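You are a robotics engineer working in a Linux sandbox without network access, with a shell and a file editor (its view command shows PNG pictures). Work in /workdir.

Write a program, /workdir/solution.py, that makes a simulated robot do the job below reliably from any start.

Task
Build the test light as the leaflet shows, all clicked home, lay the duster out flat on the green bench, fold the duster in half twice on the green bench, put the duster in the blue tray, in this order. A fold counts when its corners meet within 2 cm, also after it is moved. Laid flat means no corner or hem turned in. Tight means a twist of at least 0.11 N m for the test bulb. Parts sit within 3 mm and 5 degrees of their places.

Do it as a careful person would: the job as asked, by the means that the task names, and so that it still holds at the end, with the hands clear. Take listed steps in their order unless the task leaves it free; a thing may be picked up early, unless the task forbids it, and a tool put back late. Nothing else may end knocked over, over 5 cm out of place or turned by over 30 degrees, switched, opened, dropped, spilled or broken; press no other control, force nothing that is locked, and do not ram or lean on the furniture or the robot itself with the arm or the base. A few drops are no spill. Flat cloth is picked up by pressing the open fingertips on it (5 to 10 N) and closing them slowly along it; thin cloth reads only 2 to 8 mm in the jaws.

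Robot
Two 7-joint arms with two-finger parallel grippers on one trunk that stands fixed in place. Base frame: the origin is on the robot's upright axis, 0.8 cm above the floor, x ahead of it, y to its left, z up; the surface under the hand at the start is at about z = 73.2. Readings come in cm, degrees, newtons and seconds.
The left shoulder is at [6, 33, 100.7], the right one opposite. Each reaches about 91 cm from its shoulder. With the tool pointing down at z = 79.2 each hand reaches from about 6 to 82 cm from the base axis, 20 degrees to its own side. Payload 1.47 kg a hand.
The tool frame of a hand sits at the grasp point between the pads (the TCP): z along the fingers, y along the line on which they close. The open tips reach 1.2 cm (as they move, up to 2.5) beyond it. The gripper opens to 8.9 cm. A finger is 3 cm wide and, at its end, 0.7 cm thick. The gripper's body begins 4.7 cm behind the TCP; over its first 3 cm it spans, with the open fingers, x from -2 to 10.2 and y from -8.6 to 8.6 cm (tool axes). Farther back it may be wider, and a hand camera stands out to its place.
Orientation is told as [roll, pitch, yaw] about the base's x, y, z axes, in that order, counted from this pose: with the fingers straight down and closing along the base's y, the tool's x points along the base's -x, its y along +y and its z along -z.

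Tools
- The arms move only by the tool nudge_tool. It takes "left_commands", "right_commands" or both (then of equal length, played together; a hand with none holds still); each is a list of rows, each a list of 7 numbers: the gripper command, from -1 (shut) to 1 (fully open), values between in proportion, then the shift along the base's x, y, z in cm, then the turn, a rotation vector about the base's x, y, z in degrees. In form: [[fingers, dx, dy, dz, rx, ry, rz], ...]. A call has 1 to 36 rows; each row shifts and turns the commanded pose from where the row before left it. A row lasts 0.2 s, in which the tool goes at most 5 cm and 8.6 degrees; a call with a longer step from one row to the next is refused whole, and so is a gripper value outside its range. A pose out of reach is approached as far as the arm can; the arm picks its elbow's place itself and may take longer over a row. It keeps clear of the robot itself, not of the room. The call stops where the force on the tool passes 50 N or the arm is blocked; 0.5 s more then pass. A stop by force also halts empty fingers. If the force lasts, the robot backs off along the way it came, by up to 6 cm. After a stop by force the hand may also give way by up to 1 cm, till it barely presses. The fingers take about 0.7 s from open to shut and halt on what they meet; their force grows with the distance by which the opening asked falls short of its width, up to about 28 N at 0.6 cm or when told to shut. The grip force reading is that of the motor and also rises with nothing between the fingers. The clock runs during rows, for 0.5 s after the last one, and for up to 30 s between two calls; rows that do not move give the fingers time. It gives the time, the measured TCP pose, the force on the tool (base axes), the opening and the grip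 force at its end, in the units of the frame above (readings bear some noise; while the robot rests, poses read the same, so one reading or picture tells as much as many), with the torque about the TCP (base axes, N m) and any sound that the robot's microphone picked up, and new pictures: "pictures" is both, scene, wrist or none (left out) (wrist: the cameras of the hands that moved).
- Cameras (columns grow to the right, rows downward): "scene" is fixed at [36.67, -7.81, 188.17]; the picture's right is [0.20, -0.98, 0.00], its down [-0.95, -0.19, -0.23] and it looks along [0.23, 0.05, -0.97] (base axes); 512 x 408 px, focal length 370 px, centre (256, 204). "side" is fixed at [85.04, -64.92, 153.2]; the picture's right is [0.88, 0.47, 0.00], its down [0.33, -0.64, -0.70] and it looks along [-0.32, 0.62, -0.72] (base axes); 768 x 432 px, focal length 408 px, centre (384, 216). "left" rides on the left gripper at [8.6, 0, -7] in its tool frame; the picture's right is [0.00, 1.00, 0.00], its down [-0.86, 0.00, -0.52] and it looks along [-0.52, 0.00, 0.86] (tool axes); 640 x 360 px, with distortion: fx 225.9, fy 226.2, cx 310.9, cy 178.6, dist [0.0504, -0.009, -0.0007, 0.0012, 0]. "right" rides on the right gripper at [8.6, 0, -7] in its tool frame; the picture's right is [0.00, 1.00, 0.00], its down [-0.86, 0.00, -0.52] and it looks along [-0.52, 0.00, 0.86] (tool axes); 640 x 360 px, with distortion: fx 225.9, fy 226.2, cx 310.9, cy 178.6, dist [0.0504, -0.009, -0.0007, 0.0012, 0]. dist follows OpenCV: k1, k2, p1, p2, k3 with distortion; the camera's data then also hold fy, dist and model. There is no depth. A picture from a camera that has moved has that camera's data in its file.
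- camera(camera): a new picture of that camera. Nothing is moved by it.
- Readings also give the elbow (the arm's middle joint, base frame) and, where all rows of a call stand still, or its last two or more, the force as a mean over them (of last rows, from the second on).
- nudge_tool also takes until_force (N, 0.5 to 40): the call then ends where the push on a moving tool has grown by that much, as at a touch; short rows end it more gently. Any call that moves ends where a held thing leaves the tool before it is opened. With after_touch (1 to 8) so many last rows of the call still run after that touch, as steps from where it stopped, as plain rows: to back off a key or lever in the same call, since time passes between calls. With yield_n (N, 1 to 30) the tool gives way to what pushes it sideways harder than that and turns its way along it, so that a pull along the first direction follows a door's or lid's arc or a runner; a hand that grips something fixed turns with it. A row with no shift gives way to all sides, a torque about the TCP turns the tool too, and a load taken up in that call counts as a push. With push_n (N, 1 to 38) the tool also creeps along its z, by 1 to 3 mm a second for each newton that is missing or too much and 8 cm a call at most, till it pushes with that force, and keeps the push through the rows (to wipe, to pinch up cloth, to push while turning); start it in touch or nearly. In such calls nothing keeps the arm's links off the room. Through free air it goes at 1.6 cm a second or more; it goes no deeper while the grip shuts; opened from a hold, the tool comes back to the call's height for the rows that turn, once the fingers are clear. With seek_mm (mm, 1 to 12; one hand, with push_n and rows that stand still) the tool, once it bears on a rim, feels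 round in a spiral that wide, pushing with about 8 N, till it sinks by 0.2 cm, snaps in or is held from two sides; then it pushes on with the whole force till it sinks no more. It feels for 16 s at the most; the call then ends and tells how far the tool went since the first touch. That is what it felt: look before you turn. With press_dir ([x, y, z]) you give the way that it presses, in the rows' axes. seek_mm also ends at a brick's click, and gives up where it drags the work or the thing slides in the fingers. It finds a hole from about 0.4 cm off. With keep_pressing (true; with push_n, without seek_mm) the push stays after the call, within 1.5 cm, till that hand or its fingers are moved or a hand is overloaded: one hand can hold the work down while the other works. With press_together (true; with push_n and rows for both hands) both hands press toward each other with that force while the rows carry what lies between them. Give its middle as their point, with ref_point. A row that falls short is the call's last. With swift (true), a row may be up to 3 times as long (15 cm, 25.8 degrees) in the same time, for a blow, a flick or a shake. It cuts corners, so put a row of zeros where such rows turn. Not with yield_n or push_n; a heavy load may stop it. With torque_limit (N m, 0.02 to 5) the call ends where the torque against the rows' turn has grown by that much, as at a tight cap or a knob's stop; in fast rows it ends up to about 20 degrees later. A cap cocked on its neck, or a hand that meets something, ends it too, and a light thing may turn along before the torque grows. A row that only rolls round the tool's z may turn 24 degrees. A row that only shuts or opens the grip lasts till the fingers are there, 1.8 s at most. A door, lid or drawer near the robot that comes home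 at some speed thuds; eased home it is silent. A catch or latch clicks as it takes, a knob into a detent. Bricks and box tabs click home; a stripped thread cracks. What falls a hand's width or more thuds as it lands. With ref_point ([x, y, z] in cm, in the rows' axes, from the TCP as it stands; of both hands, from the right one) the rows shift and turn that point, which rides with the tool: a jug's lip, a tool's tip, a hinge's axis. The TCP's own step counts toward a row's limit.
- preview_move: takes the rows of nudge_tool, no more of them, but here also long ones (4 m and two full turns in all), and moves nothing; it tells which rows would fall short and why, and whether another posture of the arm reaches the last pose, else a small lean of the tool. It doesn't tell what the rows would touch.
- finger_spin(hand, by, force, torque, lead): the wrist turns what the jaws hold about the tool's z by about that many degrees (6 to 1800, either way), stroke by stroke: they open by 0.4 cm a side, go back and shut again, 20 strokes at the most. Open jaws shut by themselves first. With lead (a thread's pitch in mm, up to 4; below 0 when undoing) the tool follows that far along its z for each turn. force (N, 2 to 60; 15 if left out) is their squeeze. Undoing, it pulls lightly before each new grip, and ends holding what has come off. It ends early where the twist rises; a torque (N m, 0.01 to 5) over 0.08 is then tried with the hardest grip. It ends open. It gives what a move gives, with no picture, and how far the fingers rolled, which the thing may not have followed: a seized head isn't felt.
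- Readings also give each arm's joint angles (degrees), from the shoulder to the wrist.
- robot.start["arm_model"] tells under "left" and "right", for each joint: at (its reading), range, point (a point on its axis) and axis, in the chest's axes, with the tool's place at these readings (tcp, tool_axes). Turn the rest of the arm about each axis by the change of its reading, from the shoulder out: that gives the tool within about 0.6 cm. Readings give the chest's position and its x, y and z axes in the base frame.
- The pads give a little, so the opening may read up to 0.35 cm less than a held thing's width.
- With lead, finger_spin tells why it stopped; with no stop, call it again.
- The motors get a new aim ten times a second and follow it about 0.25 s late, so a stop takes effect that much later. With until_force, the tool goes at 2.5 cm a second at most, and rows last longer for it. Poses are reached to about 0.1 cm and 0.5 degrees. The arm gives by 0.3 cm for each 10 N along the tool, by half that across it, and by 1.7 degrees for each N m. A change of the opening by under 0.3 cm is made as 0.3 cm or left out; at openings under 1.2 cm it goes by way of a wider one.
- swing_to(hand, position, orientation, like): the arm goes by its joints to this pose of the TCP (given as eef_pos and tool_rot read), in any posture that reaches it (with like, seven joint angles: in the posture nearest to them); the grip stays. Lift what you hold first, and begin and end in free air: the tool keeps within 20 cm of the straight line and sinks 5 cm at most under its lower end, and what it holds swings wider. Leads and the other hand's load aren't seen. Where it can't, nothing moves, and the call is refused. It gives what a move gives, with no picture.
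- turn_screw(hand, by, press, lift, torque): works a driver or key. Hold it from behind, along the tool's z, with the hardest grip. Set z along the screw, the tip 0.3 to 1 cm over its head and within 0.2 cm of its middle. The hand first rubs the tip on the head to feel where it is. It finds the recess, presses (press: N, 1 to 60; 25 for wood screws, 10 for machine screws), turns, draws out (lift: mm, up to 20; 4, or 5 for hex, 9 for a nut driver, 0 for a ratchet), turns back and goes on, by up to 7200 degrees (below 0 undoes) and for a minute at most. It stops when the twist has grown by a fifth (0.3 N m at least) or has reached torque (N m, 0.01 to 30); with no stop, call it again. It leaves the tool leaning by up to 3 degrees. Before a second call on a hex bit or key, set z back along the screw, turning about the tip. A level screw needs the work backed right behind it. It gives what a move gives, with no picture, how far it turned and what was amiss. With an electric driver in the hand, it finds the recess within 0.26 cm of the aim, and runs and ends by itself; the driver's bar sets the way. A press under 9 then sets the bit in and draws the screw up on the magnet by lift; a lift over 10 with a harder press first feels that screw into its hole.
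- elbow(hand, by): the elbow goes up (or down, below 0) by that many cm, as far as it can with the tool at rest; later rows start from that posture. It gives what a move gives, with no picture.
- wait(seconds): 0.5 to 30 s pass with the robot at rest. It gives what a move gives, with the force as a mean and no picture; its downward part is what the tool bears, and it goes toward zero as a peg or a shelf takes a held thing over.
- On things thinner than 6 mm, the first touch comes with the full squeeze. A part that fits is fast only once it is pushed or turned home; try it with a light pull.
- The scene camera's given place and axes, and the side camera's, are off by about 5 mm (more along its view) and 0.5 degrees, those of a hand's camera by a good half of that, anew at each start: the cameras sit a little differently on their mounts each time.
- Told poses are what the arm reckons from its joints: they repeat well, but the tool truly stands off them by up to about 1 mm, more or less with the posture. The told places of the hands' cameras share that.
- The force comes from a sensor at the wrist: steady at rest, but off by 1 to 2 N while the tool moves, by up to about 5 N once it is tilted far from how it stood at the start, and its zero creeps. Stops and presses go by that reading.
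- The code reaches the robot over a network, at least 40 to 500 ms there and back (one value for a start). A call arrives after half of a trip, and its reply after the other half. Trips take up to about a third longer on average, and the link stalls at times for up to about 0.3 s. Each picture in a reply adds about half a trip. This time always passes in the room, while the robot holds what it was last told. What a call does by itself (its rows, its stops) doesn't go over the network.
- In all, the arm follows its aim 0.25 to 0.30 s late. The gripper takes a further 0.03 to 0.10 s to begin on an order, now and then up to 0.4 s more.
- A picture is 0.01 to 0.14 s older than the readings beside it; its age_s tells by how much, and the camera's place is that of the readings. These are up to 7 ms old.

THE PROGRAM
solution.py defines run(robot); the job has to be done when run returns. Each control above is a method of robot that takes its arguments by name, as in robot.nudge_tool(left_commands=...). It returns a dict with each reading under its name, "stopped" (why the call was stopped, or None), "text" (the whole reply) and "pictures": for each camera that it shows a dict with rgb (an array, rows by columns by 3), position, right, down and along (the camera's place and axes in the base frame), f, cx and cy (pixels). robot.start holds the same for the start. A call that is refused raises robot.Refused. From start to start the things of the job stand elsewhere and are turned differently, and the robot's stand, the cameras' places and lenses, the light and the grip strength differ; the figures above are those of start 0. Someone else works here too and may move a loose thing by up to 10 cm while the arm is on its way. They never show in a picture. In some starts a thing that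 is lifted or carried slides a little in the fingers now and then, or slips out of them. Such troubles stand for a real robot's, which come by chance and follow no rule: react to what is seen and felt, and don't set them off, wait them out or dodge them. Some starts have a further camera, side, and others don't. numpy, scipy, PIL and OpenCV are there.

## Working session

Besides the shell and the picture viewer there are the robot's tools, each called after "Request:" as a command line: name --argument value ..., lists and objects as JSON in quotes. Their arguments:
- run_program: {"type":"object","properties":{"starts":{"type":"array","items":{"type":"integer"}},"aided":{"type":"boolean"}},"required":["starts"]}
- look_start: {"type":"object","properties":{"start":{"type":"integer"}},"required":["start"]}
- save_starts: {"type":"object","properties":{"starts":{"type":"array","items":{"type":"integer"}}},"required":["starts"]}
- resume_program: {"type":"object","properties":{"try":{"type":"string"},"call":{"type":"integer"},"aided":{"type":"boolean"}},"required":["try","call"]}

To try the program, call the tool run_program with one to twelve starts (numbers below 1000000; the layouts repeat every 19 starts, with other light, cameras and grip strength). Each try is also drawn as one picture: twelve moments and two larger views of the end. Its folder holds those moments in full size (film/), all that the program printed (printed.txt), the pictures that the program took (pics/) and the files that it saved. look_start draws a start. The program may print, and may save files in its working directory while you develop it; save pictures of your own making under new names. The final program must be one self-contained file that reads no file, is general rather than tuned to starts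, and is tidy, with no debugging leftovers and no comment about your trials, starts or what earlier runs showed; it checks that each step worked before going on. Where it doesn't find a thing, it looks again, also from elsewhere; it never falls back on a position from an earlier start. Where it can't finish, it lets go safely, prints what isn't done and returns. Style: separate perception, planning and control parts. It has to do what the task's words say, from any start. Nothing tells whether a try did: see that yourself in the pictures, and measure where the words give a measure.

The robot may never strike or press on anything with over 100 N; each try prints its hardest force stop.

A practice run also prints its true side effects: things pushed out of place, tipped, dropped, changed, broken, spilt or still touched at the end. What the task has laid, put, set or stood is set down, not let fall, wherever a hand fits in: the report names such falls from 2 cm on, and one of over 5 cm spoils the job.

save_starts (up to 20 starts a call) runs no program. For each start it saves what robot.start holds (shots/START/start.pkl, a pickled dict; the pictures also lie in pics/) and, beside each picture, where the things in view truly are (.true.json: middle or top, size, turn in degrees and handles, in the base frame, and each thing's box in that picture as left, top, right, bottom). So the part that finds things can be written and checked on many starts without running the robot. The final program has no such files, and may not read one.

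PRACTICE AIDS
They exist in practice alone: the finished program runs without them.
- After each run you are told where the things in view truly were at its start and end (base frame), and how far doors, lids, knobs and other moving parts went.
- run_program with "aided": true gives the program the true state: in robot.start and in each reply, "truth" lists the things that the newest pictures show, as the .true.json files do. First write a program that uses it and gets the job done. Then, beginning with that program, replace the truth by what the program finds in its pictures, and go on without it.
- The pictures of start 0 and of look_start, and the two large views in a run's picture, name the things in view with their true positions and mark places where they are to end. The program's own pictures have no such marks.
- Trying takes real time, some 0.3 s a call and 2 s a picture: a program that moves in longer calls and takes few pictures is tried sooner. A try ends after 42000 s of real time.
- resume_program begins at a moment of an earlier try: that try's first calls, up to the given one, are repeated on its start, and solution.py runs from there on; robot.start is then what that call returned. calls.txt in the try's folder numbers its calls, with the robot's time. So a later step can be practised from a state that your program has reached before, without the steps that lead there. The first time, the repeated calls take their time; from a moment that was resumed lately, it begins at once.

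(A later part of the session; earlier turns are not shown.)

View /workdir/m.png

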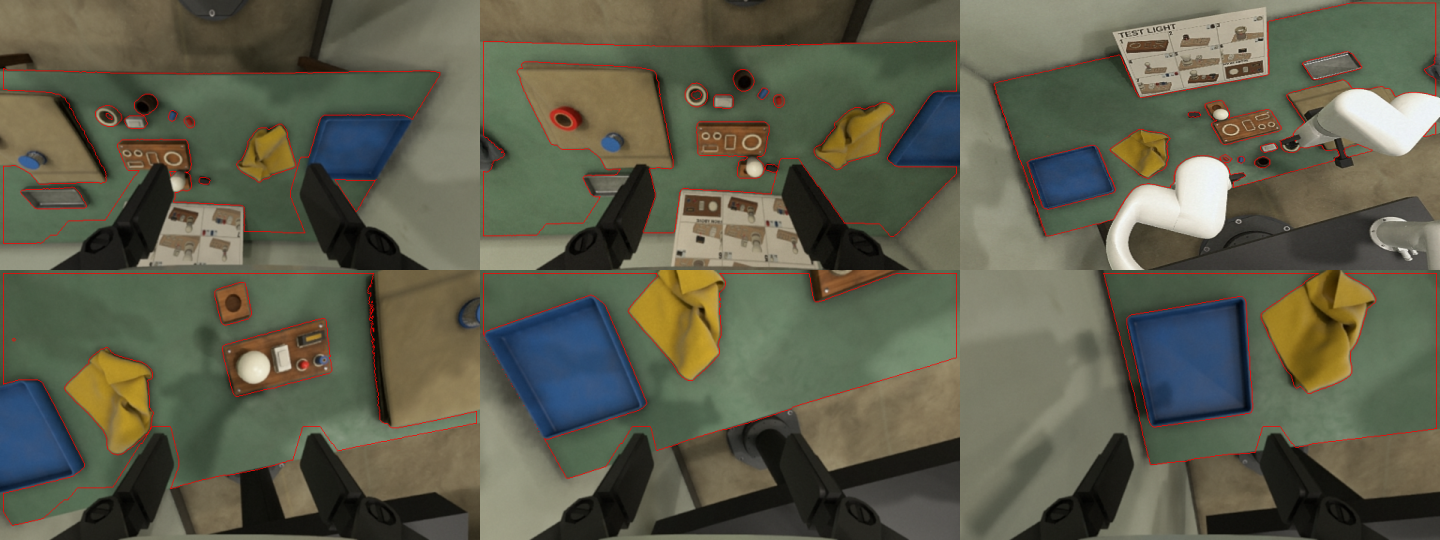

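```bash
cd /workdir && cat > /tmp/ex.py <<'E'
import sys; sys.path.insert(0,'dev')
from lib import *
def edge(views, rough, outward):
    outward=np.array(outward,float); reaches = np.arange(rough - 4, rough + 4, 0.1)
    places = at_height(reaches[:, None, None] * outward + np.arange(-10, 60, 0.2)[:, None] * np.abs(outward[::-1]), 0)
    green = sum(view.sample(view.colours["green"], places) * (view.eye[:2] @ outward < rough - 1) for view in views).sum(1)
    return reaches[np.argmin(np.convolve(green, [1, 1, 1, 0, -1, -1, -1], "valid")) + 3] if green.any() else rough
for d in sorted(glob.glob('runs/160_*')):
    fs=sorted(glob.glob(d+'/v/*.pkl')); L=[l for l in open(d+'/log.txt') if ' look ' in l]
    if not L: continue
    k=int(L[0].split()[6][1:]); F=loadv(fs[-1]).d['frame']
    p=json.load(open(d+'/pics/000_scene.json')); p['rgb']=cv2.imread(d+'/pics/000_scene.png')[...,::-1]
    vs=[loadv(f) for f in fs[:2]]+[View(p,View.told_pose(p))]; [v.colours for v in vs]
    R,s=find_board(vs, (15, -65), (100, 65), USUAL_BENCH_HEIGHT + np.arange(-3, 4), range(-45, 46, 3), 0.5); E=inverse(F)@R
    for v in vs: v.pose=inverse(F)@v.pose
    us=[loadv(f) for f in fs[k-5:k-1]]
    print(d[5:],'rough',E[:3,3].round(1),bearing(E[:3,0]).round(1),'%.2f'%s,*bench_extent(vs),'%.1f %.1f'%(edge(us,23,(-1,0)),edge(us,68,(0,1))),pickle.load(open(d+'/ring.state','rb'))['high'][1])
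E
python /tmp/ex.py; sed -n '/ folder /,$p' runs/160_start83/log.txt | cut -c1-150 | awk 'NR<24' | sed 's/look 83//'; sed -n 672,684p runs/160_start83/calls.txt | tr '\n' ';'
```

```text
160_start77 rough [ 1.1  0.2 -2.1] 1.9 0.78 [-23. -60.] [48. 68.] 22.4 68.1 69.5
160_start80 rough [-0.   0.6  0.3] -0.2 0.83 [-23.5 -60. ] [49.5 70. ] 22.4 68.5 69.0
160_start81 rough [-0.3  0.5  0.2] 0.7 0.87 [-22.5 -60. ] [48.  68.5] 22.4 67.8 68.0
160_start82 rough [-0.1  0.1  0.1] 0.3 0.82 [-23.5 -60. ] [47.  67.5] 22.3 68.0 67.5
160_start83 rough [ 0.6  0.7 -1.3] -1.6 0.76 [-23.5 -60. ] [48. 69.] 22.5 67.9 70.0
160_start86 rough [-0.1 -0.3 -0.2] -0.7 0.84 [-23. -60.] [47.5 68. ] 22.4 68.0 69.0
160_start89 rough [ 0.1  0.1 -0.8] 1.4 0.81 [-23.5 -60. ] [47.5 68.5] 22.4 67.9 68.5
160_start90 rough [ 0.2 -0.2 -1.2] 1.0 0.83 [-22.5 -60. ] [48.5 69. ] 22.4 68.1 71.0
160_start92 rough [-0.5  0.1  0.7] -0.4 0.85 [-22.5 -60. ] [48.  68.5] 22.3 68.0 68.5
160_start93 rough [-0.4  0.8 -0.1] -2.7 0.84 [-23.5 -60. ] [47.  68.5] 22.3 67.9 70.0
160_start94 rough [ 0.6 -0.3 -0.1] -0.9 0.80 [-22. -60.] [49.  68.5] 22.4 67.8 69.0
1112 folder #620 [-1.5  26.66] [-2.5  54.31] [-22.5 -60. ] [49. 70.]
1115  #623 f0 0.32 v104 0 a0.31 [ 1.6 29.1] 
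1139  #635 f0 0.53 v106 0 a0.52 [ 5.5 32.6] 
1162  #644 f0 0.67 v107 0 a0.66 [-7.2 24.4] 
1185  #656 f0 0.90 v109 0 a0.90 [-1.2 21.2] 
1208  #668 f0 0.95 v111 1 a0.96 [-5.1 27.9] 
1238   at edge #676 [-23.8  37.    0.1] [-23.9   9.8  -0.1] 4.1 4.6
1243   plan l-0:0/25:10>18 r-0:0/15:10>30 w0 c11
1254   scoop #680 l 0.15 0.15 y35 z 3.6 3.5
1276    # 682 nudge_tool STOPPED stopped in row 15 (left hand): the arm was blocked (forearm on something outside); the commanded pose is now the meas
1276 PRINT #682 The duster: stopped in row 15 (left hand): the arm was blocked (forearm on something outside); the commanded pose is now the measured 
1538  #729 f0 0.26 v114 0 a0.24 [-13.   23.6] 
1568  #738 f0 0.26 v115 0 a0.24 [ 9.7 32.6] 
1599  #747 f0 0.25 v116 0 a0.24 [-14.3  22.6] 
1629  #759 f0 0.24 v118 0 a0.22 [ 9.7 18.6] 
1652  #768 f0 0.26 v119 0 a0.25 [-8.5 36.2] 
1682  #777 f0 0.23 v120 0 a0.21 [ 7.1 39.8] 
1704  #786 f0 0.27 v121 0 a0.26 [-10.6  22.2] 
1731  #795 f0 0.24 v122 0 a0.24 [ 8.6 14.9] 
1766  #804 f0 0.27 v123 0 a0.25 [-10.   37.2] 
1789  #813 f0 0.27 v124 0 a0.26 [ 3.7 37.8] 
1811  #822 f0 0.30 v125 0 a0.28 [-10.   21.9] 
1838  #834 f0 0.27 v127 0 a0.26 [ 8.1 15.6] 
672 1258.7 s camera;673 1260.2 s nudge_tool;674 1262.8 s nudge_tool;675 1264.0 s nudge_tool;676 1266.2 s nudge_tool;677 1268.0 s nudge_tool;678 1272.3 s nudge_tool;679 1272.7 s camera;680 1277.8 s nudge_tool;681 1279.1 s wait;682 1283.7 s nudge_tool;683 1285.5 s nudge_tool;684 1287.1 s nudge_tool;
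```

```bash
cd /workdir && cat > /tmp/e.py <<'E'
import sys; sys.path.insert(0,'dev')
from ed import *
block('28','def front_edge','def find_clutter','''def bench_edge(views, outward, rough):
    """How far the bench top reaches in the outward direction, from those views that can't see the bench's side there."""
    reaches = np.arange(rough - 4, rough + 4, 0.1)
    places = at_height(reaches[:, None, None] * outward + np.arange(-10, 60, 0.2)[:, None] * np.abs(outward[::-1]), 0)
    green = sum(view.sample(view.colours["green"], places) * (view.eye[:2] @ outward < rough - 1) for view in views).sum(1)
    return reaches[np.argmin(np.convolve(green, [1, 1, 1, 0, -1, -1, -1], "valid")) + 3] if green.any() else rough


''')
sub('28','''        self.low, self.high = bench_extent(views)
        self.poses, self.fitted, self.tray = {}, [], None
        self.clutter = find_clutter(views, self.pieces(), self.low, self.high)
''','''        self.low, self.high = bench_extent(views)
        self.poses, self.fitted, self.tray = {}, [], None
        self.update_edges(views)
        self.clutter = find_clutter(views, self.pieces(), self.low, self.high)

    def update_edges(self, views):
        """Measures the bench's front edge, and its left one, beside which there is a wall."""
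        self.low[0], self.high[1] = -bench_edge(views, -BACK, -self.low[0]), bench_edge(views, BACK[::-1], self.high[1])
''')
sub('28',"        self.low[0] = front_edge(views, self.low[0])\n","        self.update_edges(views)\n")
sub('28',"Finds the tray, the front edge of the bench, and","Finds the tray, the bench's edges, and")
sub('28',"self.high[1] - 0.5)","self.high[1] + 0.3)")
block('70','    def find_bench','    def park','''    def find_bench(self):
        """Finds the board, which sets the work frame: first roughly, then closely with each hand."""
        for shift in ((0, 0, 0), (-6, 0, 4), (14, 0, 0)):
            for hand in self.hands if any(shift) else ():
                hand.move(shifted(hand.aim, shift))
            picture = self.link.call("camera", camera="scene")["pictures"]["scene"]
            views = [hand.view() for hand in self.hands] + [View(picture, View.told_pose(picture))]
            frame, share = find_board(views, (15, -65), (100, 65), USUAL_BENCH_HEIGHT + np.arange(-3, 4), range(-45, 46, 3), 0.5)
            if share > 0.45:
                break
        else:
            raise Failure("the test light's board is nowhere to be seen")
        self.left.frame = self.right.frame = frame
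        for hand in (self.right, self.left):
            self.scene = Scene([view.placed_in(self.right.frame) for view in views])
            self.park(hand)
            self.use(hand)

''')
sub('70',"        hand.frame, views[0].tool = hand.frame @ board, inverse(board) @ views[0].tool\n","        hand.frame, views = hand.frame @ board, [views[0].placed_in(board)]\n")
sub('20','''    @property
    def eye(self):''','''    def placed_in(self, frame):
        """The same view, told in another frame."""
        view = copy(self)
        view.pose, view.tool = inverse(frame) @ self.pose, None if self.tool is None else inverse(frame) @ self.tool
        return view

    @property
    def eye(self):''')
sub('00',"from dataclasses","from copy import copy\nfrom dataclasses")
sub('90','''    for hand in (cell.right, cell.left):
        cell.use(hand)
''','')
sub('28','''        return Finder(part, views, alike,''','''        floor = [box((self.low[0] - 12, y, 0), (self.low[0] + 1, y + 10, 0)) for y in range(-40, 70, 10)]
        return Finder(part, views, alike + floor,''')
E
python /tmp/e.py; ./build.sh dev/trace.py dev/w1.py dev/w2.py; python /tmp/c87.py; python dev/res.py 1 158 160 | cut -c1-200
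```

```text
[-23. -60.] [(array([-18.54,   8.36,   1.93]), np.float64(0.88)), (array([ 20.83, -14.11,   1.93]), np.float64(0.44))]
[-18.4    8.4    1.93] [-18.53   8.36   1.93] 0.8795133539123009
158 76 l+-10:0/20:10>18 r+0:0/25:10>30 w0 c9          1.14 [ 0.1 -0.4] [ 0.4  0.7] ['13.3 13.3', '27.1 27.7']
158 77 l+-10:0/20:10>18 r+0:0/25:10>30 w0 c9          1.14 [-0.1 -0.1] [-1.   0.2] ['13.3 13.5', '27.  27.4']
158 78 l+-10:0/20:0>30 r+0:0/25:10>18 w-180 c12       0.60 [ 0.2 -0.1] [-0.4  0.2] ['13.2 13.4', '27.  27.9']
158 79 l+-10:0/20:10>24 r+0:0/25:10>30 w0 c7          0.80 [ 0.8  0. ] [ 0.1  0.2] ['13.3 13.3', '26.9 27.9']
158 80 l+-10:0/20:10>30 r+0:0/25:10>30 w-180 c8       0.44 [ 0.2  0.3] [ 0.3  0.3] ['13.4 13.5', '27.2 28.1']
158 84 l+-10:0/20:0>30 r+0:0/25:10>30 w0 c15          0.99 [ 0.2 -0.5] [ 0.6 -0.7] ['13.4 13.6', '27.6 27.9']
158 85 l+0:0/25:10>18 r+0:0/25:10>30 w0 c5            1.04 [ 1.1  0. ] [-0.3  0.3] ['13.3 13.5', '27.3 27.7']
158 88 l-10:0/20:-12>30 r-24:0/15:10>30 w-180 c18     1.67 [ 0.8 -0.8] [-0.7  0.2] ['13.2 13.6', '27.1 27.4']
158 91 l+-10:0/20:10>18 r+0:0/25:10>30 w0 c9          0.37 [-0.1  0.2] [ 0.2  0.3] ['13.4 13.4', '27.2 27.7']
158 96 l-24:0/15:-12>30 r-24:0/15:0>30 w-180 c64      6.86 [-0.3 -0.8] [ 6.6  2. ] ['13.4 12.9', '26.6 27.9']
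160 77 l+-10:0/20:10>18 r+0:0/25:10>30 w0 c9          1.35 [ 1.1  0.5] [-0.8  0.8] ['13.1 13.4', '27.5 27.9']
160 80 l+-10:0/20:10>30 r+0:0/25:10>30 w-180 c8       1.58 [-0.6 -0.6] [-1.   1.1] ['13.4 13.8', '28.  27.9']
160 81 l+-17:0/15:-12>30 r+0:0/25:10>24 w-180 c15     0.93 [ 0.6 -0.7] [ 0.6  0.4] ['13.4 13.3', '27.2 27.6']
160 82 l+-10:0/20:0>30 r+0:0/25:10>24 w-180 c10       0.64 [ 0.2 -0.6] [-0.6  0.1] ['13.2 13.5', '27.  27.7']
160 86 l+-10:0/20:10>18 r+0:0/25:10>30 w0 c9          0.62 [ 0.3 -0.2] [ 0.1  0.6] ['13.3 13.3', '27.4 27.8']
160 89 l+-10:0/20:10>18 r+0:0/25:10>30 w0 c13         0.81 [ 0.4  0. ] [-0.2  0.6] ['13.1 13.5', '27.1 27.6']
160 90 l+-17:0/15:10>30 r+0:0/25:10>24 w-180 c8       1.53 [-0.4 -0.5] [ 0.6  0. ] ['13.6 13. ', '27.2 27.6']
160 92 l+-17:0/15:-12>12 r+0:0/25:10>30 w0 c23        2.03 [ 1.9 -0.4] [ 1.   0.1] ['13.4 13.4', '27.  27.9']
160 94 l+-10:0/20:0>30 r+0:0/25:10>24 w-180 c10       0.52 [ 0.3 -0.2] [-0.5  0. ] ['13.4 13.5', '27.2 27.6']
```

```bash
cd /workdir && cat > dev/strip.py <<'E'
import sys,glob,cv2,numpy as np
rows=[]
for a in sys.argv[1:]:
    d=glob.glob('runs/'+a.replace(':','_start'))[0]; L=[l.split()[4] for l in open(d+'/log.txt') if ' look ' in l and ' f' in l]
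    T=sorted(glob.glob(d+'/top*.png')); S=sorted(glob.glob(d+'/shot*_scoop.png'),key=lambda f:int(f.split('shot')[1].split('_')[0]))
    i=L.index('f1'); j=L.index('f2') if 'f2' in L else -1
    ims=[cv2.imread(f) for f in (T[i-1],S[0],T[i],S[min(1,len(S)-1)],T[j])]
    rows.append(np.hstack([cv2.resize(m,(m.shape[1]*256//m.shape[0],256)) for m in ims]))
cv2.imwrite('m.png',np.vstack(rows))
E
python dev/strip.py 160:80 160:92 160:90 160:77; for k in 80 92; do sed -n '/at edge/,$p' runs/160_start$k/log.txt | head -10 | cut -c6-220; done
```

```text
  at edge #626 [-24.2  43.8  -0.3] [-24.1  17.    0.2] 6.8 5.8
  plan l+-10:0/20:10>30 r+0:0/25:10>30 w-180 c8
  scoop #630 l 0.17 0.17 y42 z 4.1 3.7
  hem #637 [-7. 27.] [[-1.1, -1.6], [-1.6, -1.1]] true [[-1.2, 12.3, 0.6], [-1.4, -14.7, 0.4]] [ 0.6 -0.   0.2] [-2.  0.  0.]
look 80 #647 f1 1.58 v107 1 a1.02 [-12.9  26.3] [13.4 13.8] [28.  27.9] [[-6.6, -6.5, -7.1, -5.6], [-12.7, 14.2, 13.6, -13.8], [0.8, 0.4, 0.4, 0.4]]
look 80 #659 f1 1.54 v109 1 a1.01 [-10.7  26.4] [13.4 13.6] [27.9 27.7] [[-7.1, -6.5, -7.2, -6.1], [-12.9, 14.0, 13.3, -13.9], [0.8, 0.1, 0.2, 0.4]] oh2.2/1.4
  plan l-0:0/25:10>30 w-179 c1
  scoop #664 l 0.2 y26 z 3.1 2.4
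  hem #668 [ 3. 27.] [[1.0, 0.4], [0.4, 0.9]] true [[0.3, -6.1, 0.4], [-0.8, -7.1, 0.8]]
look 80 #673 f2 3.02 v113 1 a1.06 [-2.2 26.8] [13.9 13.8] [14.2 14. ] [[-7.3, -5.9, -6.9, -6.4], [-4.7, -7.3, -6.2, -5.7], [0.8, 0.4, 0.4, 0.4]]
  at edge #666 [-23.8  40.2   0.2] [-23.8  13.    0.1] 3.8 3.7
  plan l+-17:0/15:-12>12 r+0:0/25:10>30 w0 c23
  scoop #670 l 0.21 0.17 y39 z 4.1 2.7
   elbow #672 l [ -3 -20 -31 171 -23  40  90]
  hem #678 [-8. 27.] [[4.0, 1.6], [2.5, 2.6]] true [[3.7, 15.4, -0.0], [2.4, -11.3, -0.0]] [0.4 0.  1.2] [-0.5 -0.  -0.3]
look 92 #688 f1 2.03 v111 1 a0.99 [ 1.3 29. ] [13.4 13.4] [27.  27.9] [[-7.1, -6.1, -7.3, -5.4], [-13.6, -13.5, 13.5, 13.1], [-0.0, -0.0, -0.0, 0.7]]
look 92 #700 f1 2.03 v113 1 a0.98 [-10.4  20. ] [13.4 13.4] [26.6 27.8] [[-6.9, -6.0, -7.2, -5.3], [-13.6, -13.4, 13.5, 13.0], [-0.6, -0.5, -0.0, 0.7]] oh1.5/1.2
  plan l-10:0/20:-12>30 w180 c9
  scoop #705 l 0.21 y20 z 3.3 2.6
   elbow #707 l [ 31 -15 -18 169   1  36 -64]
```

View /workdir/m.png

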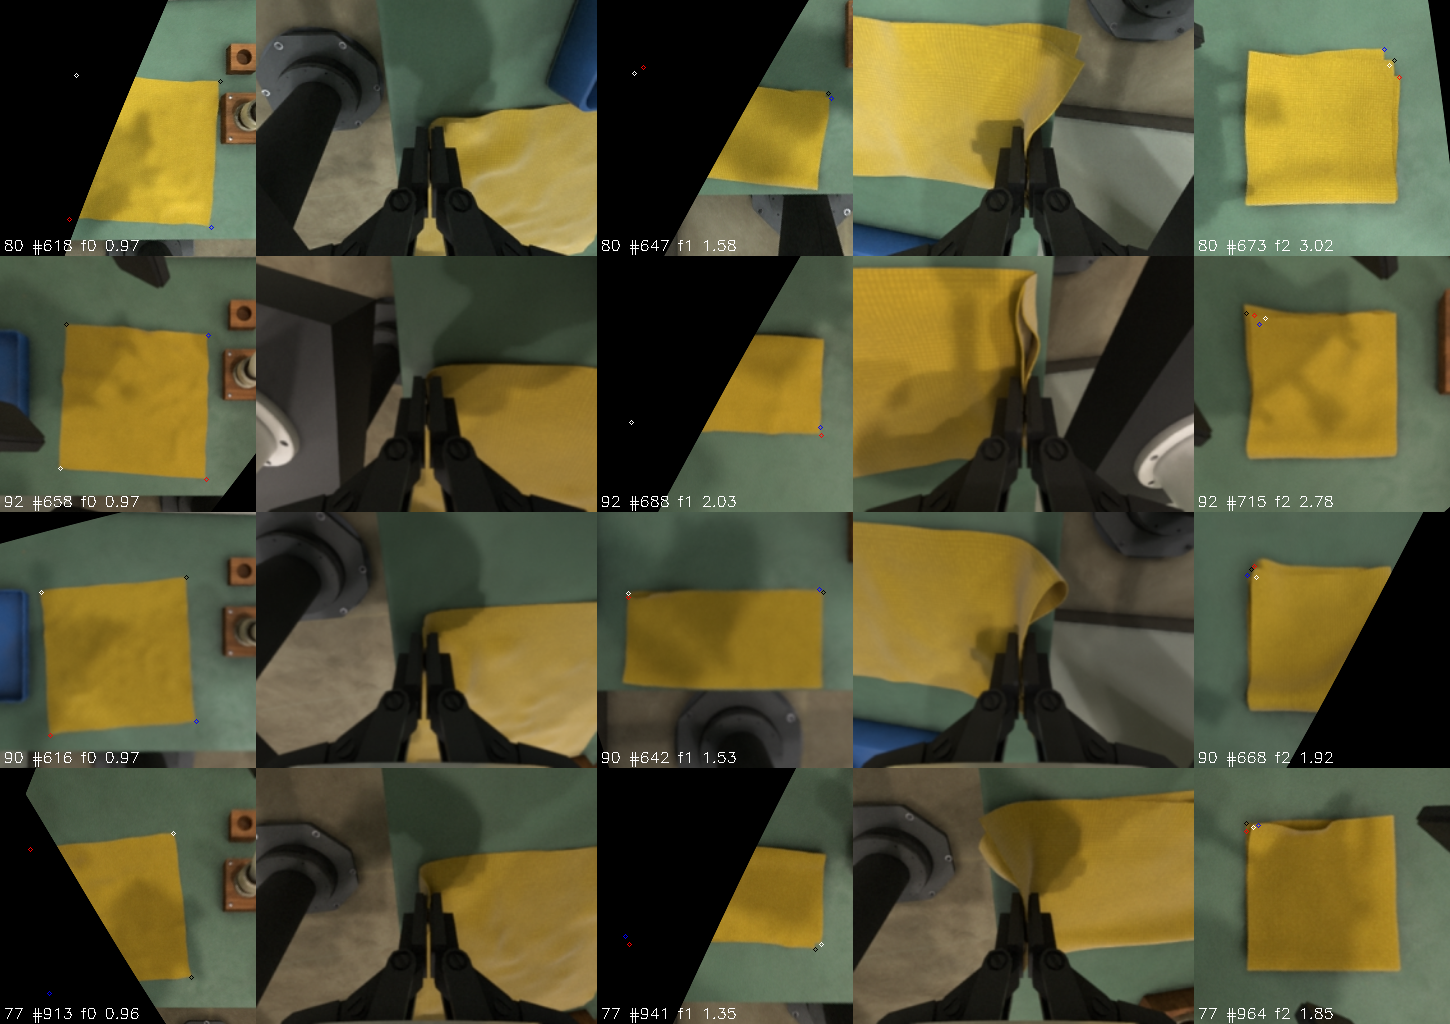

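```bash
cd /workdir && cat > dev/res3.py <<'E'
import sys,re,ast; sys.path.insert(0,'dev')
from lib import *
np.set_printoptions(precision=1,suppress=True,linewidth=200,sign=' ',floatmode='fixed')
rows=[]
for d in sorted(sum((glob.glob('runs/%s_*'%a) for a in sys.argv[1:]),[])):
    L=open(d+'/log.txt').read().split('\n'); fs=sorted(glob.glob(d+'/v/*.pkl'))
    i=next((i for i,l in enumerate(L) if ' look ' in l and ' f2 ' in l),None)
    if not i: continue
    j=max(k for k in range(i) if ' look ' in L[k]); h=[l for l in L[j:i] if ' hem #' in l]
    if not h: continue
    off=np.mean(ast.literal_eval(re.findall(r'\[\[.*?\]\]',h[0])[0]),0)
    v0,v3=(int(L[k].split()[6][1:])-1 for k in (j,i)); D=[pickle.load(open(fs[k],'rb')) for k in (v0,v0+2,v0+3,v3)]; F=D[2]['frame']
    C=[apply(inverse(F),x['truth']['duster']['own_corners']) for x in D]; top=C[2][:,2]>4
    T=apply(inverse(D[2]['tool']),C[2][top]); T1=apply(inverse(D[1]['tool']),C[1][top]); true=np.array(ast.literal_eval(re.findall(r'\[\[.*?\]\]',h[0])[1]))
    over=C[3][top,0].mean()-C[3][~top,0].mean(); bias=0.5 if int(d[5:8])<159 else -0.25; slide=(C[3]-C[2])[~top,0].mean(); err=off[0]-true[:,0].mean()
    land=over+slide-err-bias
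    plan=[l for l in L[j:i] if ' plan ' in l][0].split()[2]
    print(d[5:].replace('_start',' '),plan.ljust(18),'over%+.1f = err%+.1f slide%+.1f land%+.1f'%(over-bias,err,-slide,land),'depth',2.5-T[:,2],'y',T[:,1],'x',T[:,0],'oh',-22.5-C[0][top,0],C[0][top,2],'push%+.1f'%(C[1]-C[0])[~top,0].mean())
    rows.append((over-bias,err,-slide,land,2.5-T[:,2].mean(),-22.5-C[0][top,0].mean(),(C[1]-C[0])[~top,0].mean()))
R=np.array(rows); np.set_printoptions(precision=2); print(R.mean(0),R.std(0)); print(np.corrcoef(R.T)[[0,3]])
E
python dev/res3.py 141 158 159 160
```

```text
141 57 l-0:0/25:10>30     over-0.6 = err+0.1 slide-0.0 land-0.7 depth [ 0.8  1.0] y [-1.3 -0.6] x [ 6.2  6.5] oh [ 0.5  1.3] [ 0.9 -0.4] push+0.0
141 60 l-0:0/25:10>30     over+0.1 = err+0.3 slide-0.0 land-0.2 depth [ 1.3  1.2] y [-1.8 -1.6] x [ 6.6  6.6] oh [ 1.4  1.8] [-0.0 -0.3] push+0.1
141 62 r+0:0/25:10>24     over-0.5 = err+0.1 slide-0.0 land-0.6 depth [ 0.6  0.2] y [ 2.9  1.9] x [ 5.9  6.6] oh [ 0.8  0.9] [ 0.0 -0.1] push+0.0
141 66 l+-10:0/20:10>24   over+0.8 = err+0.1 slide-0.0 land+0.7 depth [ 2.3  1.4] y [ 0.4 -3.4] x [ 4.5  6.1] oh [ 1.3  1.9] [ 0.0 -0.6] push+0.0
141 70 l-0:0/25:10>30     over-0.0 = err+0.5 slide-0.2 land-0.3 depth [ 1.3  1.3] y [-2.1  0.2] x [ 6.0  6.6] oh [ 1.3  1.3] [-0.3 -0.4] push+0.0
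141 71 l-0:0/25:10>24     over+0.0 = err+0.1 slide-0.0 land-0.0 depth [ 1.6  0.9] y [-1.4 -0.7] x [-6.6 -6.2] oh [ 1.3  1.1] [ 0.4  0.0] push+0.2
141 72 l-10:0/20:10>24    over-0.6 = err+0.8 slide-0.4 land-1.0 depth [-0.4 -0.0] y [-3.8  0.6] x [-3.9 -7.0] oh [ 1.1  1.2] [ 2.2 -0.6] push+0.0
141 73 l-10:0/20:-12>30   over-0.9 = err+0.6 slide-0.3 land-1.2 depth [ 1.1  0.3] y [-0.1 -2.9] x [ 7.0  4.9] oh [ 1.5  0.6] [-0.3 -0.0] push+0.6
141 75 l-0:0/25:10>24     over+0.1 = err+0.4 slide-0.1 land-0.1 depth [ 0.1  1.1] y [-3.7  1.7] x [ 3.2  6.4] oh [ 1.0  1.3] [ 1.6 -0.4] push+0.1
158 76 l-0:0/25:10>24     over+0.1 = err+0.2 slide-0.1 land-0.1 depth [ 0.7  0.9] y [-2.7 -1.5] x [ 6.0  6.6] oh [ 1.1  1.3] [ 0.3 -0.4] push+0.1
158 78 l-0:0/25:10>30     over+1.1 = err+0.1 slide+0.0 land+0.9 depth [ 1.8  1.5] y [-1.8 -1.8] x [ 6.3  6.5] oh [ 1.5  1.7] [-0.0 -0.2] push+0.4
158 79 l-10:0/20:10>18    over+0.8 = err+0.1 slide-0.0 land+0.7 depth [ 1.4  1.7] y [-3.4 -0.2] x [ 5.9  5.9] oh [ 1.6  1.5] [-0.2 -0.5] push+0.0
158 84 l-0:0/25:10>30     over+1.0 = err+0.3 slide-0.0 land+0.7 depth [ 2.3  1.5] y [-1.4  0.0] x [ 6.4  6.5] oh [ 1.8  1.3] [-0.3 -0.4] push+0.0
158 85 l-10:0/20:10>24    over+0.3 = err+0.2 slide-0.0 land+0.2 depth [ 2.4  1.7] y [-0.0  0.8] x [ 6.9  6.0] oh [ 1.8  1.7] [-0.4 -0.6] push+0.0
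158 88 l-0:0/25:10>30     over+0.3 = err+0.2 slide-0.2 land+0.2 depth [ 1.1  1.2] y [-1.9 -1.3] x [-6.6 -6.0] oh [ 1.4  1.6] [ 0.0 -0.1] push+0.1
158 91 l-10:0/20:10>24    over-0.1 = err+0.1 slide-0.0 land-0.2 depth [ 1.6  0.8] y [-0.8  2.7] x [ 6.8  5.4] oh [ 1.3  1.1] [-0.4 -0.5] push+0.2
158 96 r+0:0/25:10>24     over+1.1 = err+1.1 slide-0.0 land+0.0 depth [ 0.3  1.2] y [ 3.7  1.2] x [-4.8 -5.9] oh [ 0.8  1.6] [ 1.5 -0.3] push+0.0
159 72 l-10:0/20:10>24    over+0.6 = err+0.2 slide+0.0 land+0.4 depth [ 1.6  1.5] y [-2.5  1.6] x [ 6.0  6.3] oh [ 1.2  1.1] [-0.1 -0.2] push+0.2
160 77 l+-10:0/20:10>30   over+0.5 = err+0.5 slide-0.5 land+0.4 depth [ 1.8 -1.5] y [ 0.6 -3.1] x [ 7.0  3.7] oh [ 1.0  1.8] [-0.1 -0.6] push+0.0
160 80 l-0:0/25:10>30     over+1.8 = err+0.9 slide-0.2 land+1.0 depth [ 2.1  0.9] y [-2.1 -2.2] x [ 6.1  6.5] oh [ 2.0  1.4] [ 0.1  0.2] push+0.0
160 81 r+0:0/25:10>24     over+0.7 = err+0.2 slide-0.5 land+0.9 depth [ 1.3  1.4] y [ 1.3  1.6] x [-6.0 -6.6] oh [ 1.1  1.7] [ 0.0 -0.2] push+0.2
160 82 l-0:0/25:10>30     over+0.7 = err+0.4 slide-0.0 land+0.3 depth [ 1.1  1.4] y [-1.7 -1.7] x [ 6.3  6.3] oh [ 1.1  1.6] [-0.1 -0.3] push+0.2
160 86 l-0:0/25:10>30     over+0.1 = err+0.5 slide-0.0 land-0.4 depth [ 1.4  1.1] y [-1.6  0.3] x [ 6.2  6.9] oh [ 1.2  1.3] [-0.3 -0.4] push+0.0
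160 89 l-0:0/25:10>30     over-0.2 = err+0.2 slide-0.0 land-0.3 depth [ 1.3  1.1] y [-1.9  1.6] x [ 6.3  6.3] oh [ 1.3  1.2] [-0.3 -0.4] push+0.0
160 90 l-0:0/25:10>24     over+0.3 = err-0.2 slide+0.1 land+0.3 depth [ 1.4  1.0] y [-2.9 -1.5] x [-5.4 -6.1] oh [ 1.5  1.4] [ 1.5  0.1] push+0.0
160 92 l-10:0/20:-12>30   over-0.1 = err+0.7 slide-0.0 land-0.8 depth [ 1.5  0.9] y [-1.8 -0.8] x [-6.4 -6.2] oh [ 1.5  1.2] [-0.6 -0.5] push+0.0
160 94 l-0:0/25:10>30     over+0.5 = err-0.1 slide+0.0 land+0.6 depth [ 1.5  1.1] y [-2.1 -2.1] x [ 6.1  6.4] oh [ 1.2  1.5] [-0.1 -0.3] push+0.0
[ 0.30  0.33 -0.09  0.06  1.14  1.33  0.10] [ 0.60  0.30  0.15  0.59  0.51  0.23  0.13]
[[ 1.00  0.16  0.15  0.90  0.54  0.68 -0.15]
 [ 0.90 -0.22  0.12  1.00  0.61  0.68 -0.09]]
```

```bash
cd /workdir && cat > dev/res4.py <<'E'
import sys,re,ast; sys.path.insert(0,'dev')
from lib import *
np.set_printoptions(precision=1,suppress=True,linewidth=200,sign=' ',floatmode='fixed')
for d in sorted(sum((glob.glob('runs/%s_*'%a) for a in sys.argv[1:]),[])):
    L=open(d+'/log.txt').read().split('\n'); fs=sorted(glob.glob(d+'/v/*.pkl'))
    i=next((i for i,l in enumerate(L) if ' look ' in l and ' f1 ' in l),None)
    if not i: continue
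    j=max(k for k in range(i) if ' look ' in L[k]); v0,v3=(int(L[k].split()[6][1:])-1 for k in (j,i))
    D=[pickle.load(open(fs[k],'rb')) for k in (v0+2,v0+3,v0+4,v3)]; F=D[0]['frame']
    C=[apply(inverse(F),x['truth']['duster']['own_corners']) for x in D]; o=np.lexsort((-C[1][:,1],C[1][:,2]<4)); C=[c[o] for c in C]
    e=[l for l in L[j:i] if 'at edge' in l][0]; E=np.array([x[1:-1].split() for x in re.findall(r'\[.*?\]',e)],float)
    H=np.array([x['tool'][:3,3] for x in D[1:3]]); s=np.array([1,-1])
    p=[l for l in L[j:i] if ' plan ' in l][0].split()[2:5]; g=[l for l in L[j:i] if ' scoop ' in l][0].split()[4:6]
    print(d[5:].replace('_start',' '),p[0][1:].ljust(17),p[1][1:4],p[2][1:2],'%.2f'%float(g[0]),'oh',-22.5-E[:,0],E[:,2],'inset',s*(E[:,1]-H[:,1]),s*(C[0][:2,1]-H[:,1]),s*(C[1][:2,1]-H[:,1]),'z',C[0][:2,2],'dy',C[3][:2,1]-C[3][2:,1],'dz',C[3][:2,2]-C[3][2:,2])
E
python dev/res4.py 158 160 | sed 's/\[ /[/g; s/  */ /g'
```

```text
158 76 +-10:0/20:10>18 +0: 0 0.15 oh [1.3 1.5] [0.2 0.3] inset [5.2 -1.9] [4.4 -3.4] [0.6 0.1] z [2.3 3.6] dy [-0.4 0.7] dz [0.9 0.8]
158 77 +-10:0/20:10>18 +0: 0 0.15 oh [1.5 1.3] [0.0 0.2] inset [-1.8 5.7] [-3.4 4.6] [0.2 0.8] z [3.6 3.7] dy [-0.1 0.3] dz [0.0 0.5]
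158 78 +-10:0/20:0>30 +0: - 0.17 oh [1.7 1.3] [-0.5 0.2] inset [1.7 2.2] [0.9 0.8] [0.7 0.7] z [3.5 3.7] dy [-0.2 0.1] dz [0.4 0.1]
158 79 +-10:0/20:10>24 +0: 0 0.16 oh [1.4 1.3] [-0.6 0.3] inset [-1.5 5.3] [-3.0 4.0] [0.2 0.5] z [4.3 3.8] dy [-0.1 0.2] dz [0.0 0.2]
158 80 +-10:0/20:10>30 +0: - 0.17 oh [1.5 1.0] [0.6 0.2] inset [5.5 -1.5] [4.2 -2.3] [0.2 1.4] z [4.1 3.1] dy [-0.3 -0.3] dz [0.1 0.1]
158 84 +-10:0/20:0>30 +0: 0 0.15 oh [1.1 1.8] [0.3 0.1] inset [5.7 -1.6] [4.5 -3.3] [0.9 0.2] z [3.7 4.8] dy [0.4 0.7] dz [0.0 0.0]
158 85 +0:0/25:10>18 +0: 0 0.17 oh [1.3 1.6] [0.2 -0.1] inset [5.2 -1.7] [3.6 -3.0] [0.2 0.2] z [4.3 4.0] dy [0.1 0.3] dz [0.0 0.1]
158 88 -10:0/20:-12>30 -24 - 0.16 oh [1.5 1.3] [-0.7 0.3] inset [-2.1 5.7] [-3.3 4.5] [0.4 0.5] z [4.2 2.0] dy [-0.2 0.8] dz [0.2 1.2]
158 91 +-10:0/20:10>18 +0: 0 0.17 oh [1.2 1.6] [0.1 0.1] inset [5.2 -1.7] [4.5 -3.3] [1.1 0.1] z [2.9 3.1] dy [0.2 0.3] dz [0.1 0.1]
158 96 -24:0/15:-12>30 -24 - 0.16 oh [1.4 1.7] [0.2 -0.1] inset [3.8 4.9] [2.7 4.4] [6.7 0.8] z [1.5 0.4] dy [-1.7 0.8] dz [0.1 1.6]
160 77 +-10:0/20:10>18 +0: 0 0.15 oh [1.3 1.6] [-0.0 -0.1] inset [-1.7 5.4] [-2.3 4.5] [1.4 0.6] z [2.9 3.3] dy [0.5 0.9] dz [0.5 0.1]
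160 80 +-10:0/20:10>30 +0: - 0.17 oh [1.7 1.6] [-0.3 0.2] inset [5.4 -1.4] [4.6 -2.1] [0.4 1.8] z [3.7 4.1] dy [-1.3 -0.5] dz [0.4 0.0]
160 81 +-17:0/15:-12>30 +0: - 0.14 oh [1.4 1.2] [-0.5 0.2] inset [5.1 -1.8] [4.7 -3.1] [1.2 0.3] z [1.8 3.7] dy [-0.3 0.7] dz [0.2 0.1]
160 82 +-10:0/20:0>30 +0: - 0.16 oh [1.6 1.0] [0.1 0.2] inset [5.3 -1.6] [4.5 -3.3] [0.9 0.2] z [3.3 3.7] dy [-0.0 0.6] dz [0.1 0.1]
160 86 +-10:0/20:10>18 +0: 0 0.16 oh [1.2 1.7] [0.2 -0.0] inset [5.4 -1.4] [4.4 -3.2] [1.0 0.2] z [2.5 3.8] dy [-0.2 0.6] dz [0.1 0.1]
160 89 +-10:0/20:10>18 +0: 0 0.16 oh [1.1 1.2] [0.1 0.2] inset [5.5 -1.6] [4.8 -3.4] [1.2 0.1] z [2.7 3.9] dy [-0.1 0.6] dz [0.0 0.5]
160 90 +-17:0/15:10>30 +0: - 0.18 oh [1.2 1.7] [0.2 0.1] inset [-1.3 5.3] [-1.5 3.9] [2.0 0.4] z [1.9 4.6] dy [0.1 0.5] dz [1.4 0.1]
160 92 +-17:0/15:-12>12 +0: 0 0.21 oh [1.3 1.3] [0.2 0.1] inset [1.5 2.0] [0.3 0.6] [0.4 0.4] z [2.7 4.1] dy [-0.5 -0.1] dz [0.7 0.0]
160 94 +-10:0/20:0>30 +0: - 0.16 oh [1.2 1.5] [0.1 -0.1] inset [2.1 1.4] [1.1 0.2] [1.0 0.2] z [3.5 3.5] dy [-0.0 0.3] dz [0.1 0.1]
```

```bash
cd /workdir && cat > dev/st.py <<'E'
import sys; sys.path.insert(0,'dev')
from lib import *
def state(path):
    k=int(path.split('start')[1].split('/')[0]); f='shots/%d/start.pkl'%k
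    class R: start=pickle.load(open(f if os.path.exists(f) else 'shots/%d/start.pkl'%(k%19),'rb'))
    c=Workcell(Link(R)); d=pickle.load(open('runs/'+path+'.state','rb'))
    for h,x in zip(c.hands,d['hands']): h.frame,h.mount,h.told_mount,h.is_calibrated,h.asked=x
    S=c.scene=Scene.__new__(Scene); S.low,S.high,S.clutter=d['low'],d['high'],d['clutter']; S.poses={KIT[i]:P for i,P in d['poses'].items()}; S.fitted=[KIT[i] for i in d['fitted']]; S.tray=d['tray']
    return c,S
def ds(c): return '---' if not c else ' '.join('%s%s%d,%d/%d,%d>%d'%(s.hand.side[0],'+-'[s.facing<0],s.roll,s.last_roll,s.lean,s.last_lean,round(np.degrees(np.arctan2(p[:2,2]@c.along,-p[2,2])))) for s,p in zip(c.scoops,c.landing[-2]))+' %.0f,%.0f w%.0f c%.0f'%(*c.hem,bearing(c.along),c.cost)
E
cat > /tmp/c83.py <<'E'
import sys; sys.path.insert(0,'dev')
from st import *
c,S=state('160_start83/c668'); h=c.left; print(h.shoulder,S.high)
for hi in (69.2,68):
    S.high[1]=hi; P=FoldPlanner(S,c.hands); k=P.first_fold(27.2,1.45); print(ds(k))
    Q=np.concatenate([k.taking[:,0],k.way[:,0]]); J,ok=h.arm.solve(h.frame@Q); room=P.spaces[h].elbow_room(h,J)
    if hi>69:
        j=J[0]
        for q0,q,jj,r in zip(Q,Q[1:],J[1:],room[1:]):
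            f=h.arm.follow(j,h.frame@np.array(h.way(q0,q,1))); j=f[-1] if f is not None else jj
            print(q[:3,3].round(),jj.round(),r.round(),j.round(),f is not None and P.spaces[h].elbow_room(h,f).min().round())
E
python /tmp/c83.py; ls runs/160_start83/film | tr '\n' ' '; sed -n 684,730p runs/160_start83/calls.txt | awk '{printf "%s:%s ", $2,substr($4,1,5)}'
```

```text
[-46.92  50.82  26.44] [49. 70.]
l-0,0/25,10>18 r-0,0/15,10>30 -8,27 w0 c11
[-20.  35.   1.] [  11.    2.    4.  160. -114.   12.   48.] 19.0 [  -8.    2.   23.  160. -113.   12.   47.] 16.0
[-19.  35.   1.] [  10.    0.    4.  160. -110.   11.   43.] 19.0 [  -8.    0.   22.  160. -110.   11.   43.] 19.0
[-19.  35.   4.] [ 12.  -7.   2. 167. -38.   9. -28.] 17.0 [  2.  -7.  14. 167. -32.   8. -32.] 18.0
[-20.  35.   4.] [ 18. -11.   1. 169. -20.  14. -41.] 16.0 [ 12. -11.   8. 169. -15.  14. -45.] 17.0
[-21.  35.   4.] [ 19. -11.   1. 169. -20.  14. -41.] 16.0 [ 12. -11.   9. 169. -15.  14. -44.] 16.0
[-21.  35.   4.] [ 19. -11.   1. 169. -21.  14. -40.] 16.0 [ 12. -11.   9. 170. -15.  13. -44.] 16.0
[-21.  35.   4.] [ 19. -11.   1. 169. -20.  14. -41.] 16.0 [ 12. -11.   9. 169. -15.  14. -44.] 16.0
[-17.  35.   6.] [ 17.  -7.  -0. 155.   0.  32. -63.] 17.0 [ 17.  -7.  -1. 155.  -0.  32. -63.] 16.0
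[-12.  35.  12.] [ 13.  -8.  -0. 143.   0.  44. -66.] 17.0 [ 16.  -8.  -3. 143.  -1.  44. -66.] 17.0
[-12.  39.  30.] [ 11. -29.  -0. 134.  -5.  65. -92.] 13.0 [ 17. -29.  -5. 134.  -8.  65. -89.] 12.0
[-12.  39.  29.] [ 11. -29.  -0. 136.  -5.  63. -92.] 13.0 [ 17. -29.  -5. 136.  -8.  63. -89.] 12.0
[-8. 39. 27.] [  9. -21.  -0. 133.  -4.  57. -94.] 15.0 [ 17. -21.  -8. 133.  -8.  57. -91.] 12.0
[-4. 39. 24.] [  7. -12.  -0. 130.  -4.  51. -95.] 17.0 [ 17. -12. -10. 130.  -7.  52. -93.] 14.0
[ 4. 39. 15.] [  4.   8.  -0. 123.  -4.  38. -97.] 20.0 [ 15.   8. -12. 123.  -2.  38. -99.] 16.0
l-0,0/25,10>12 r-0,0/15,10>30 -8,27 w0 c15
00_0s.png 01_50s.png 02_121s.png 03_190s.png 04_298s.png 05_474s.png 06_723s.png 07_906s.png 08_1117s.png 09_1389s.png 10_1802s.png 11_2153s.png 1287.1:nudge 1288.8:nudge 1290.3:nudge 1291.9:nudge 1293.5:nudge 1295.1:nudge 1296.7:nudge 1298.4:nudge 1299.8:nudge 1301.4:nudge 1302.8:nudge 1304.4:nudge 1306.0:nudge 1307.5:nudge 1309.0:nudge 1310.5:nudge 1312.0:nudge 1313.5:nudge 1315.1:nudge 1316.6:nudge 1318.1:nudge 1319.7:nudge 1321.1:nudge 1322.6:nudge 1324.2:nudge 1325.7:nudge 1327.1:nudge 1328.6:nudge 1330.1:nudge 1331.6:nudge 1333.0:nudge 1334.8:nudge 1336.4:nudge 1337.8:wait 1345.8:nudge 1348.4:nudge 1349.8:nudge 1351.3:nudge 1352.7:nudge 1356.5:swing 1359.5:swing 1362.1:nudge 1363.4:wait 1363.8:camer 1368.2:swing 1370.1:nudge 1371.5:nudge 
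```

```bash
cd /workdir && cat > /tmp/e.py <<'E'
import sys; sys.path.insert(0,'dev')
from ed import *
sub('55',"(18, 30), (32, 30), (14, 24), (11, 18), (32, 18), (7, 12), (4, 6)","(18, 30), (32, 30), (11, 30), (5, 30), (14, 24), (5, 24), (11, 18), (32, 18), (7, 12), (4, 6)")
sub('55',"costs = [(early > lean) + (30 - lean) ** 2 / 50 +","costs = [min(abs(18 - early), max(18 - early, 4)) / 4 + (30 - lean) ** 2 / 50 +")
E
python /tmp/e.py; sed -i "s/S.low,S.high,S.clutter,S.tray=d\['low'\],d\['high'\],d\['clutter'\],d\['tray'\]/&; S.high[1]=68/" dev/fold1.py; sed -i 's/^    return C,S$/    S.high[1]=68; return C,S/' dev/fold1.py; ./build.sh dev/trace.py dev/w1.py dev/w2.py; cat f1.sh; time N=1 ./f1.sh
```

```text
./build.sh; (python dev/fold1.py 0 1 2 3 4 5 6 7 8 > /tmp/a.txt & python dev/fold1.py 9 10 11 12 13 14 15 16 17 18 > /tmp/b.txt; wait); cat /tmp/a.txt /tmp/b.txt
 0 l+-10,0/20,10>18 r+0,0/25,10>30 -4,27 w0 c10 12s | y22 l-0,0/25,10>30 -1,22 w180 c2 8s
 1 l+0,0/25,10>30 r+17,17/15,10>30 -8,27 w0 c13 11s | y34 l+0,0/25,10>30 3,34 w180 c2 5s
 2 l+-10,0/20,0>30 r+0,0/25,10>24 -6,27 w-180 c12 12s | y20 l-0,0/25,10>30 3,20 w180 c3 8s
 3 l+-10,0/20,10>24 r+0,0/25,10>30 -8,27 w0 c8 9s | y28 l-10,0/20,10>24 -9,28 w180 c13 5s
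 4 l+-10,0/20,10>30 r+0,0/25,10>30 -7,27 w-180 c9 4s | y24 l-0,0/25,10>30 3,24 w180 c0 8s
 5 l+-24,0/15,-12>30 r+0,0/25,10>30 -7,27 w-180 c19 8s | y20 r+0,0/25,10>30 -1,20 w180 c1 7s
 6 l+-17,0/15,10>30 r+0,0/25,10>24 -7,27 w-180 c16 12s | y22 l-0,0/25,10>30 3,22 w180 c0 8s
 7 l-24,0/15,-12>30 r-10,0/15,10>30 -7,27 w-180 c29 5s | y20 l-0,0/25,10>30 3,20 w180 c0 6s
 8 l+-10,0/20,0>30 r+0,0/25,10>24 -7,27 w-180 c13 12s | y20 l-0,0/25,10>30 3,20 w180 c1 8s
 9 l+0,0/25,10>30 r+0,0/25,10>30 -18,27 w0 c5 10s | y26 l+-10,0/20,10>30 -1,26 w180 c5 8s
10 l+-10,0/20,10>30 r+0,0/25,10>24 -7,27 w-180 c9 10s | y22 l-0,0/25,10>30 -1,22 w180 c2 8s
11 l+-10,0/20,10>30 r+0,0/25,10>30 -7,27 w-180 c6 3s | y26 l-0,0/25,10>30 -1,26 w180 c2 8s
12 l-24,0/15,-12>30 r-24,0/15,10>30 -7,27 w-180 c25 6s | y20 l-0,0/25,10>30 3,20 w180 c0 6s
13 l+-10,0/20,10>12 r+0,0/25,10>30 -12,27 w0 c17 15s | y20 l-0,0/25,10>30 3,20 w180 c1 8s
14 l+-17,0/15,10>30 r+0,0/25,10>30 -7,27 w-180 c11 6s | y28 l-0,0/25,10>30 -1,28 w180 c1 7s
15 l+-10,0/20,10>18 r+0,0/25,10>30 -8,27 w0 c9 11s | y28 l-10,0/20,10>30 -1,28 w180 c5 7s
16 l+-17,0/15,-12>12 r+0,0/20,10>30 -8,27 w0 c26 28s | y20 l-10,0/20,-12>30 3,20 w180 c9 6s
17 l+-10,0/20,10>30 r+0,0/25,10>24 -7,27 w-180 c10 11s | y28 l-0,0/25,10>30 -1,28 w180 c1 8s
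18 l+-10,0/20,10>30 r+0,0/25,10>24 -7,27 w-180 c7 5s | y24 l-0,0/25,10>24 -1,24 w180 c3 8s
real	3m1.242s
user	5m21.085s
sys	0m0.223s
```

```bash
cd /workdir && cat > /tmp/f.py <<'E'
import sys; sys.path.insert(0,'dev')
from fold1 import *
np.set_printoptions(precision=0,linewidth=200)
for k in map(int,sys.argv[1:]):
    C,S=real(k); P=FoldPlanner(S,C.hands); c=P.first_fold(27.4,1.45); hang=DUSTER_SIDE-GRIP_DEPTH
    approach = np.array([(0, 2.8), (0, 1.5), (4, -0.8), (8, -3.7), (15.5, -12.5)]) + (-HEM_RUN, hang); print(k,C.left.shoulder,C.right.shoulder)
    for w,depth in itertools.product((1,-1),(10,16,20,24)):
        m=np.array([P.edge+depth+w,27]); hem=at_height(m-w*BACK*27.4/4,0); o=[]
        for s in c.scoops:
            F,cs=s.landings(hem,w*BACK,w,approach); sp=P.spaces[s.hand]
            r=np.array([P.best(s.hand,[f],[x],4.2,2)[1] for f,x in zip(F,cs)]).reshape(-1,2).min(1); f=s.landing(hem,w*BACK,w,18,30,s.toe,approach)
            o.append(' '.join('%.0f'%x for x in r).replace('inf','-')+' S'+''.join('-' if x>99 else '%d'%min(x,9) for x in sp.strain(s.hand,f))+' G'+''.join('%d'%max(x,0) for x in sp.clearance(f,4.2)))
        print('  ',w,'%.0f'%hem[0],'%.1f'%P.room(m,(15.7,27.4)),' | '.join(o))
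E
(python /tmp/f.py 13 > /tmp/a.txt & python /tmp/f.py 16 > /tmp/b.txt; wait); cat /tmp/a.txt /tmp/b.txt
```

```text
13 [-49.  36.  27.] [-54. -30.  27.]
   1 -18 4.0 - - - - - - 38 38 42 16 S0000009----1 G333333333333 | 0 1 2 3 2 4 5 4 9 15 S000000000000 G333333333333
   1 -12 4.0 33 34 35 37 35 37 37 36 9 15 S000000999990 G333333322333 | 0 1 2 4 2 4 5 4 9 16 S000000000000 G333333333333
   1 -8 4.0 32 33 34 36 34 36 37 36 9 15 S000000999990 G333333322233 | 0 1 3 - 2 - 5 4 - - S000000000000 G333333333333
   1 -4 4.0 35 36 36 38 36 38 37 36 9 15 S000000999990 G333333311123 | 1 1 - - - - - 4 - - S000010000000 G333333333333
   -1 -7 4.0 1 2 3 4 3 5 5 4 9 15 S000000000000 G333333311123 | - - - - - - - - - - S----00------ G333333321113
   -1 -1 4.0 1 - 3 4 3 5 5 - 9 15 S000000000000 G333333311123 | - - - - - - - - - - S----0------- G333333211233
   -1 3 4.0 2 - 2 4 2 4 5 - 9 15 S100000000000 G333333321233 | - - - - - - - - - - S----1------- G333333332333
   -1 7 4.0 - - 4 4 - 4 7 - 9 15 S--0000000010 G333333322323 | - - - - - - - - - - S------------ G333333322213
16 [-39.  32.  27.] [-53. -33.  27.]
   1 -18 4.1 - - - - - - - - - - S00000------- G323333000000 | 15 - 7 8 7 9 8 - 11 15 S000000000000 G002333312101
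   1 -12 4.1 - - - - - - - - 11 16 S000000------ G333333322203 | 0 1 2 4 2 5 5 4 10 17 S000000000000 G333333333333
   1 -8 4.1 - - - - 51 53 38 37 10 16 S000000999--1 G333333322233 | 0 1 - - 2 - - 4 - - S000000000000 G333333333333
   1 -4 4.1 36 37 38 39 37 39 37 36 10 15 S000000900090 G333333311123 | - 1 - - - - - 4 - - S0000-0000000 G333333333333
   -1 -7 4.1 1 2 3 5 3 6 5 4 10 16 S000000000000 G333333311123 | - - - - - - - - - - S----00------ G333333321113
   -1 -1 4.1 1 2 3 4 3 5 5 4 9 15 S000000000000 G333333311123 | - - - - - - - - - - S----0------- G333333211233
   -1 3 4.1 0 1 2 3 2 4 5 4 9 15 S000000000000 G333333322233 | - - - - - - - - - - S------------ G333333322233
   -1 7 4.1 0 - 2 3 2 4 5 - 9 15 S000000000000 G333333322333 | - - - - - - - - - - S------------ G333333322213
```

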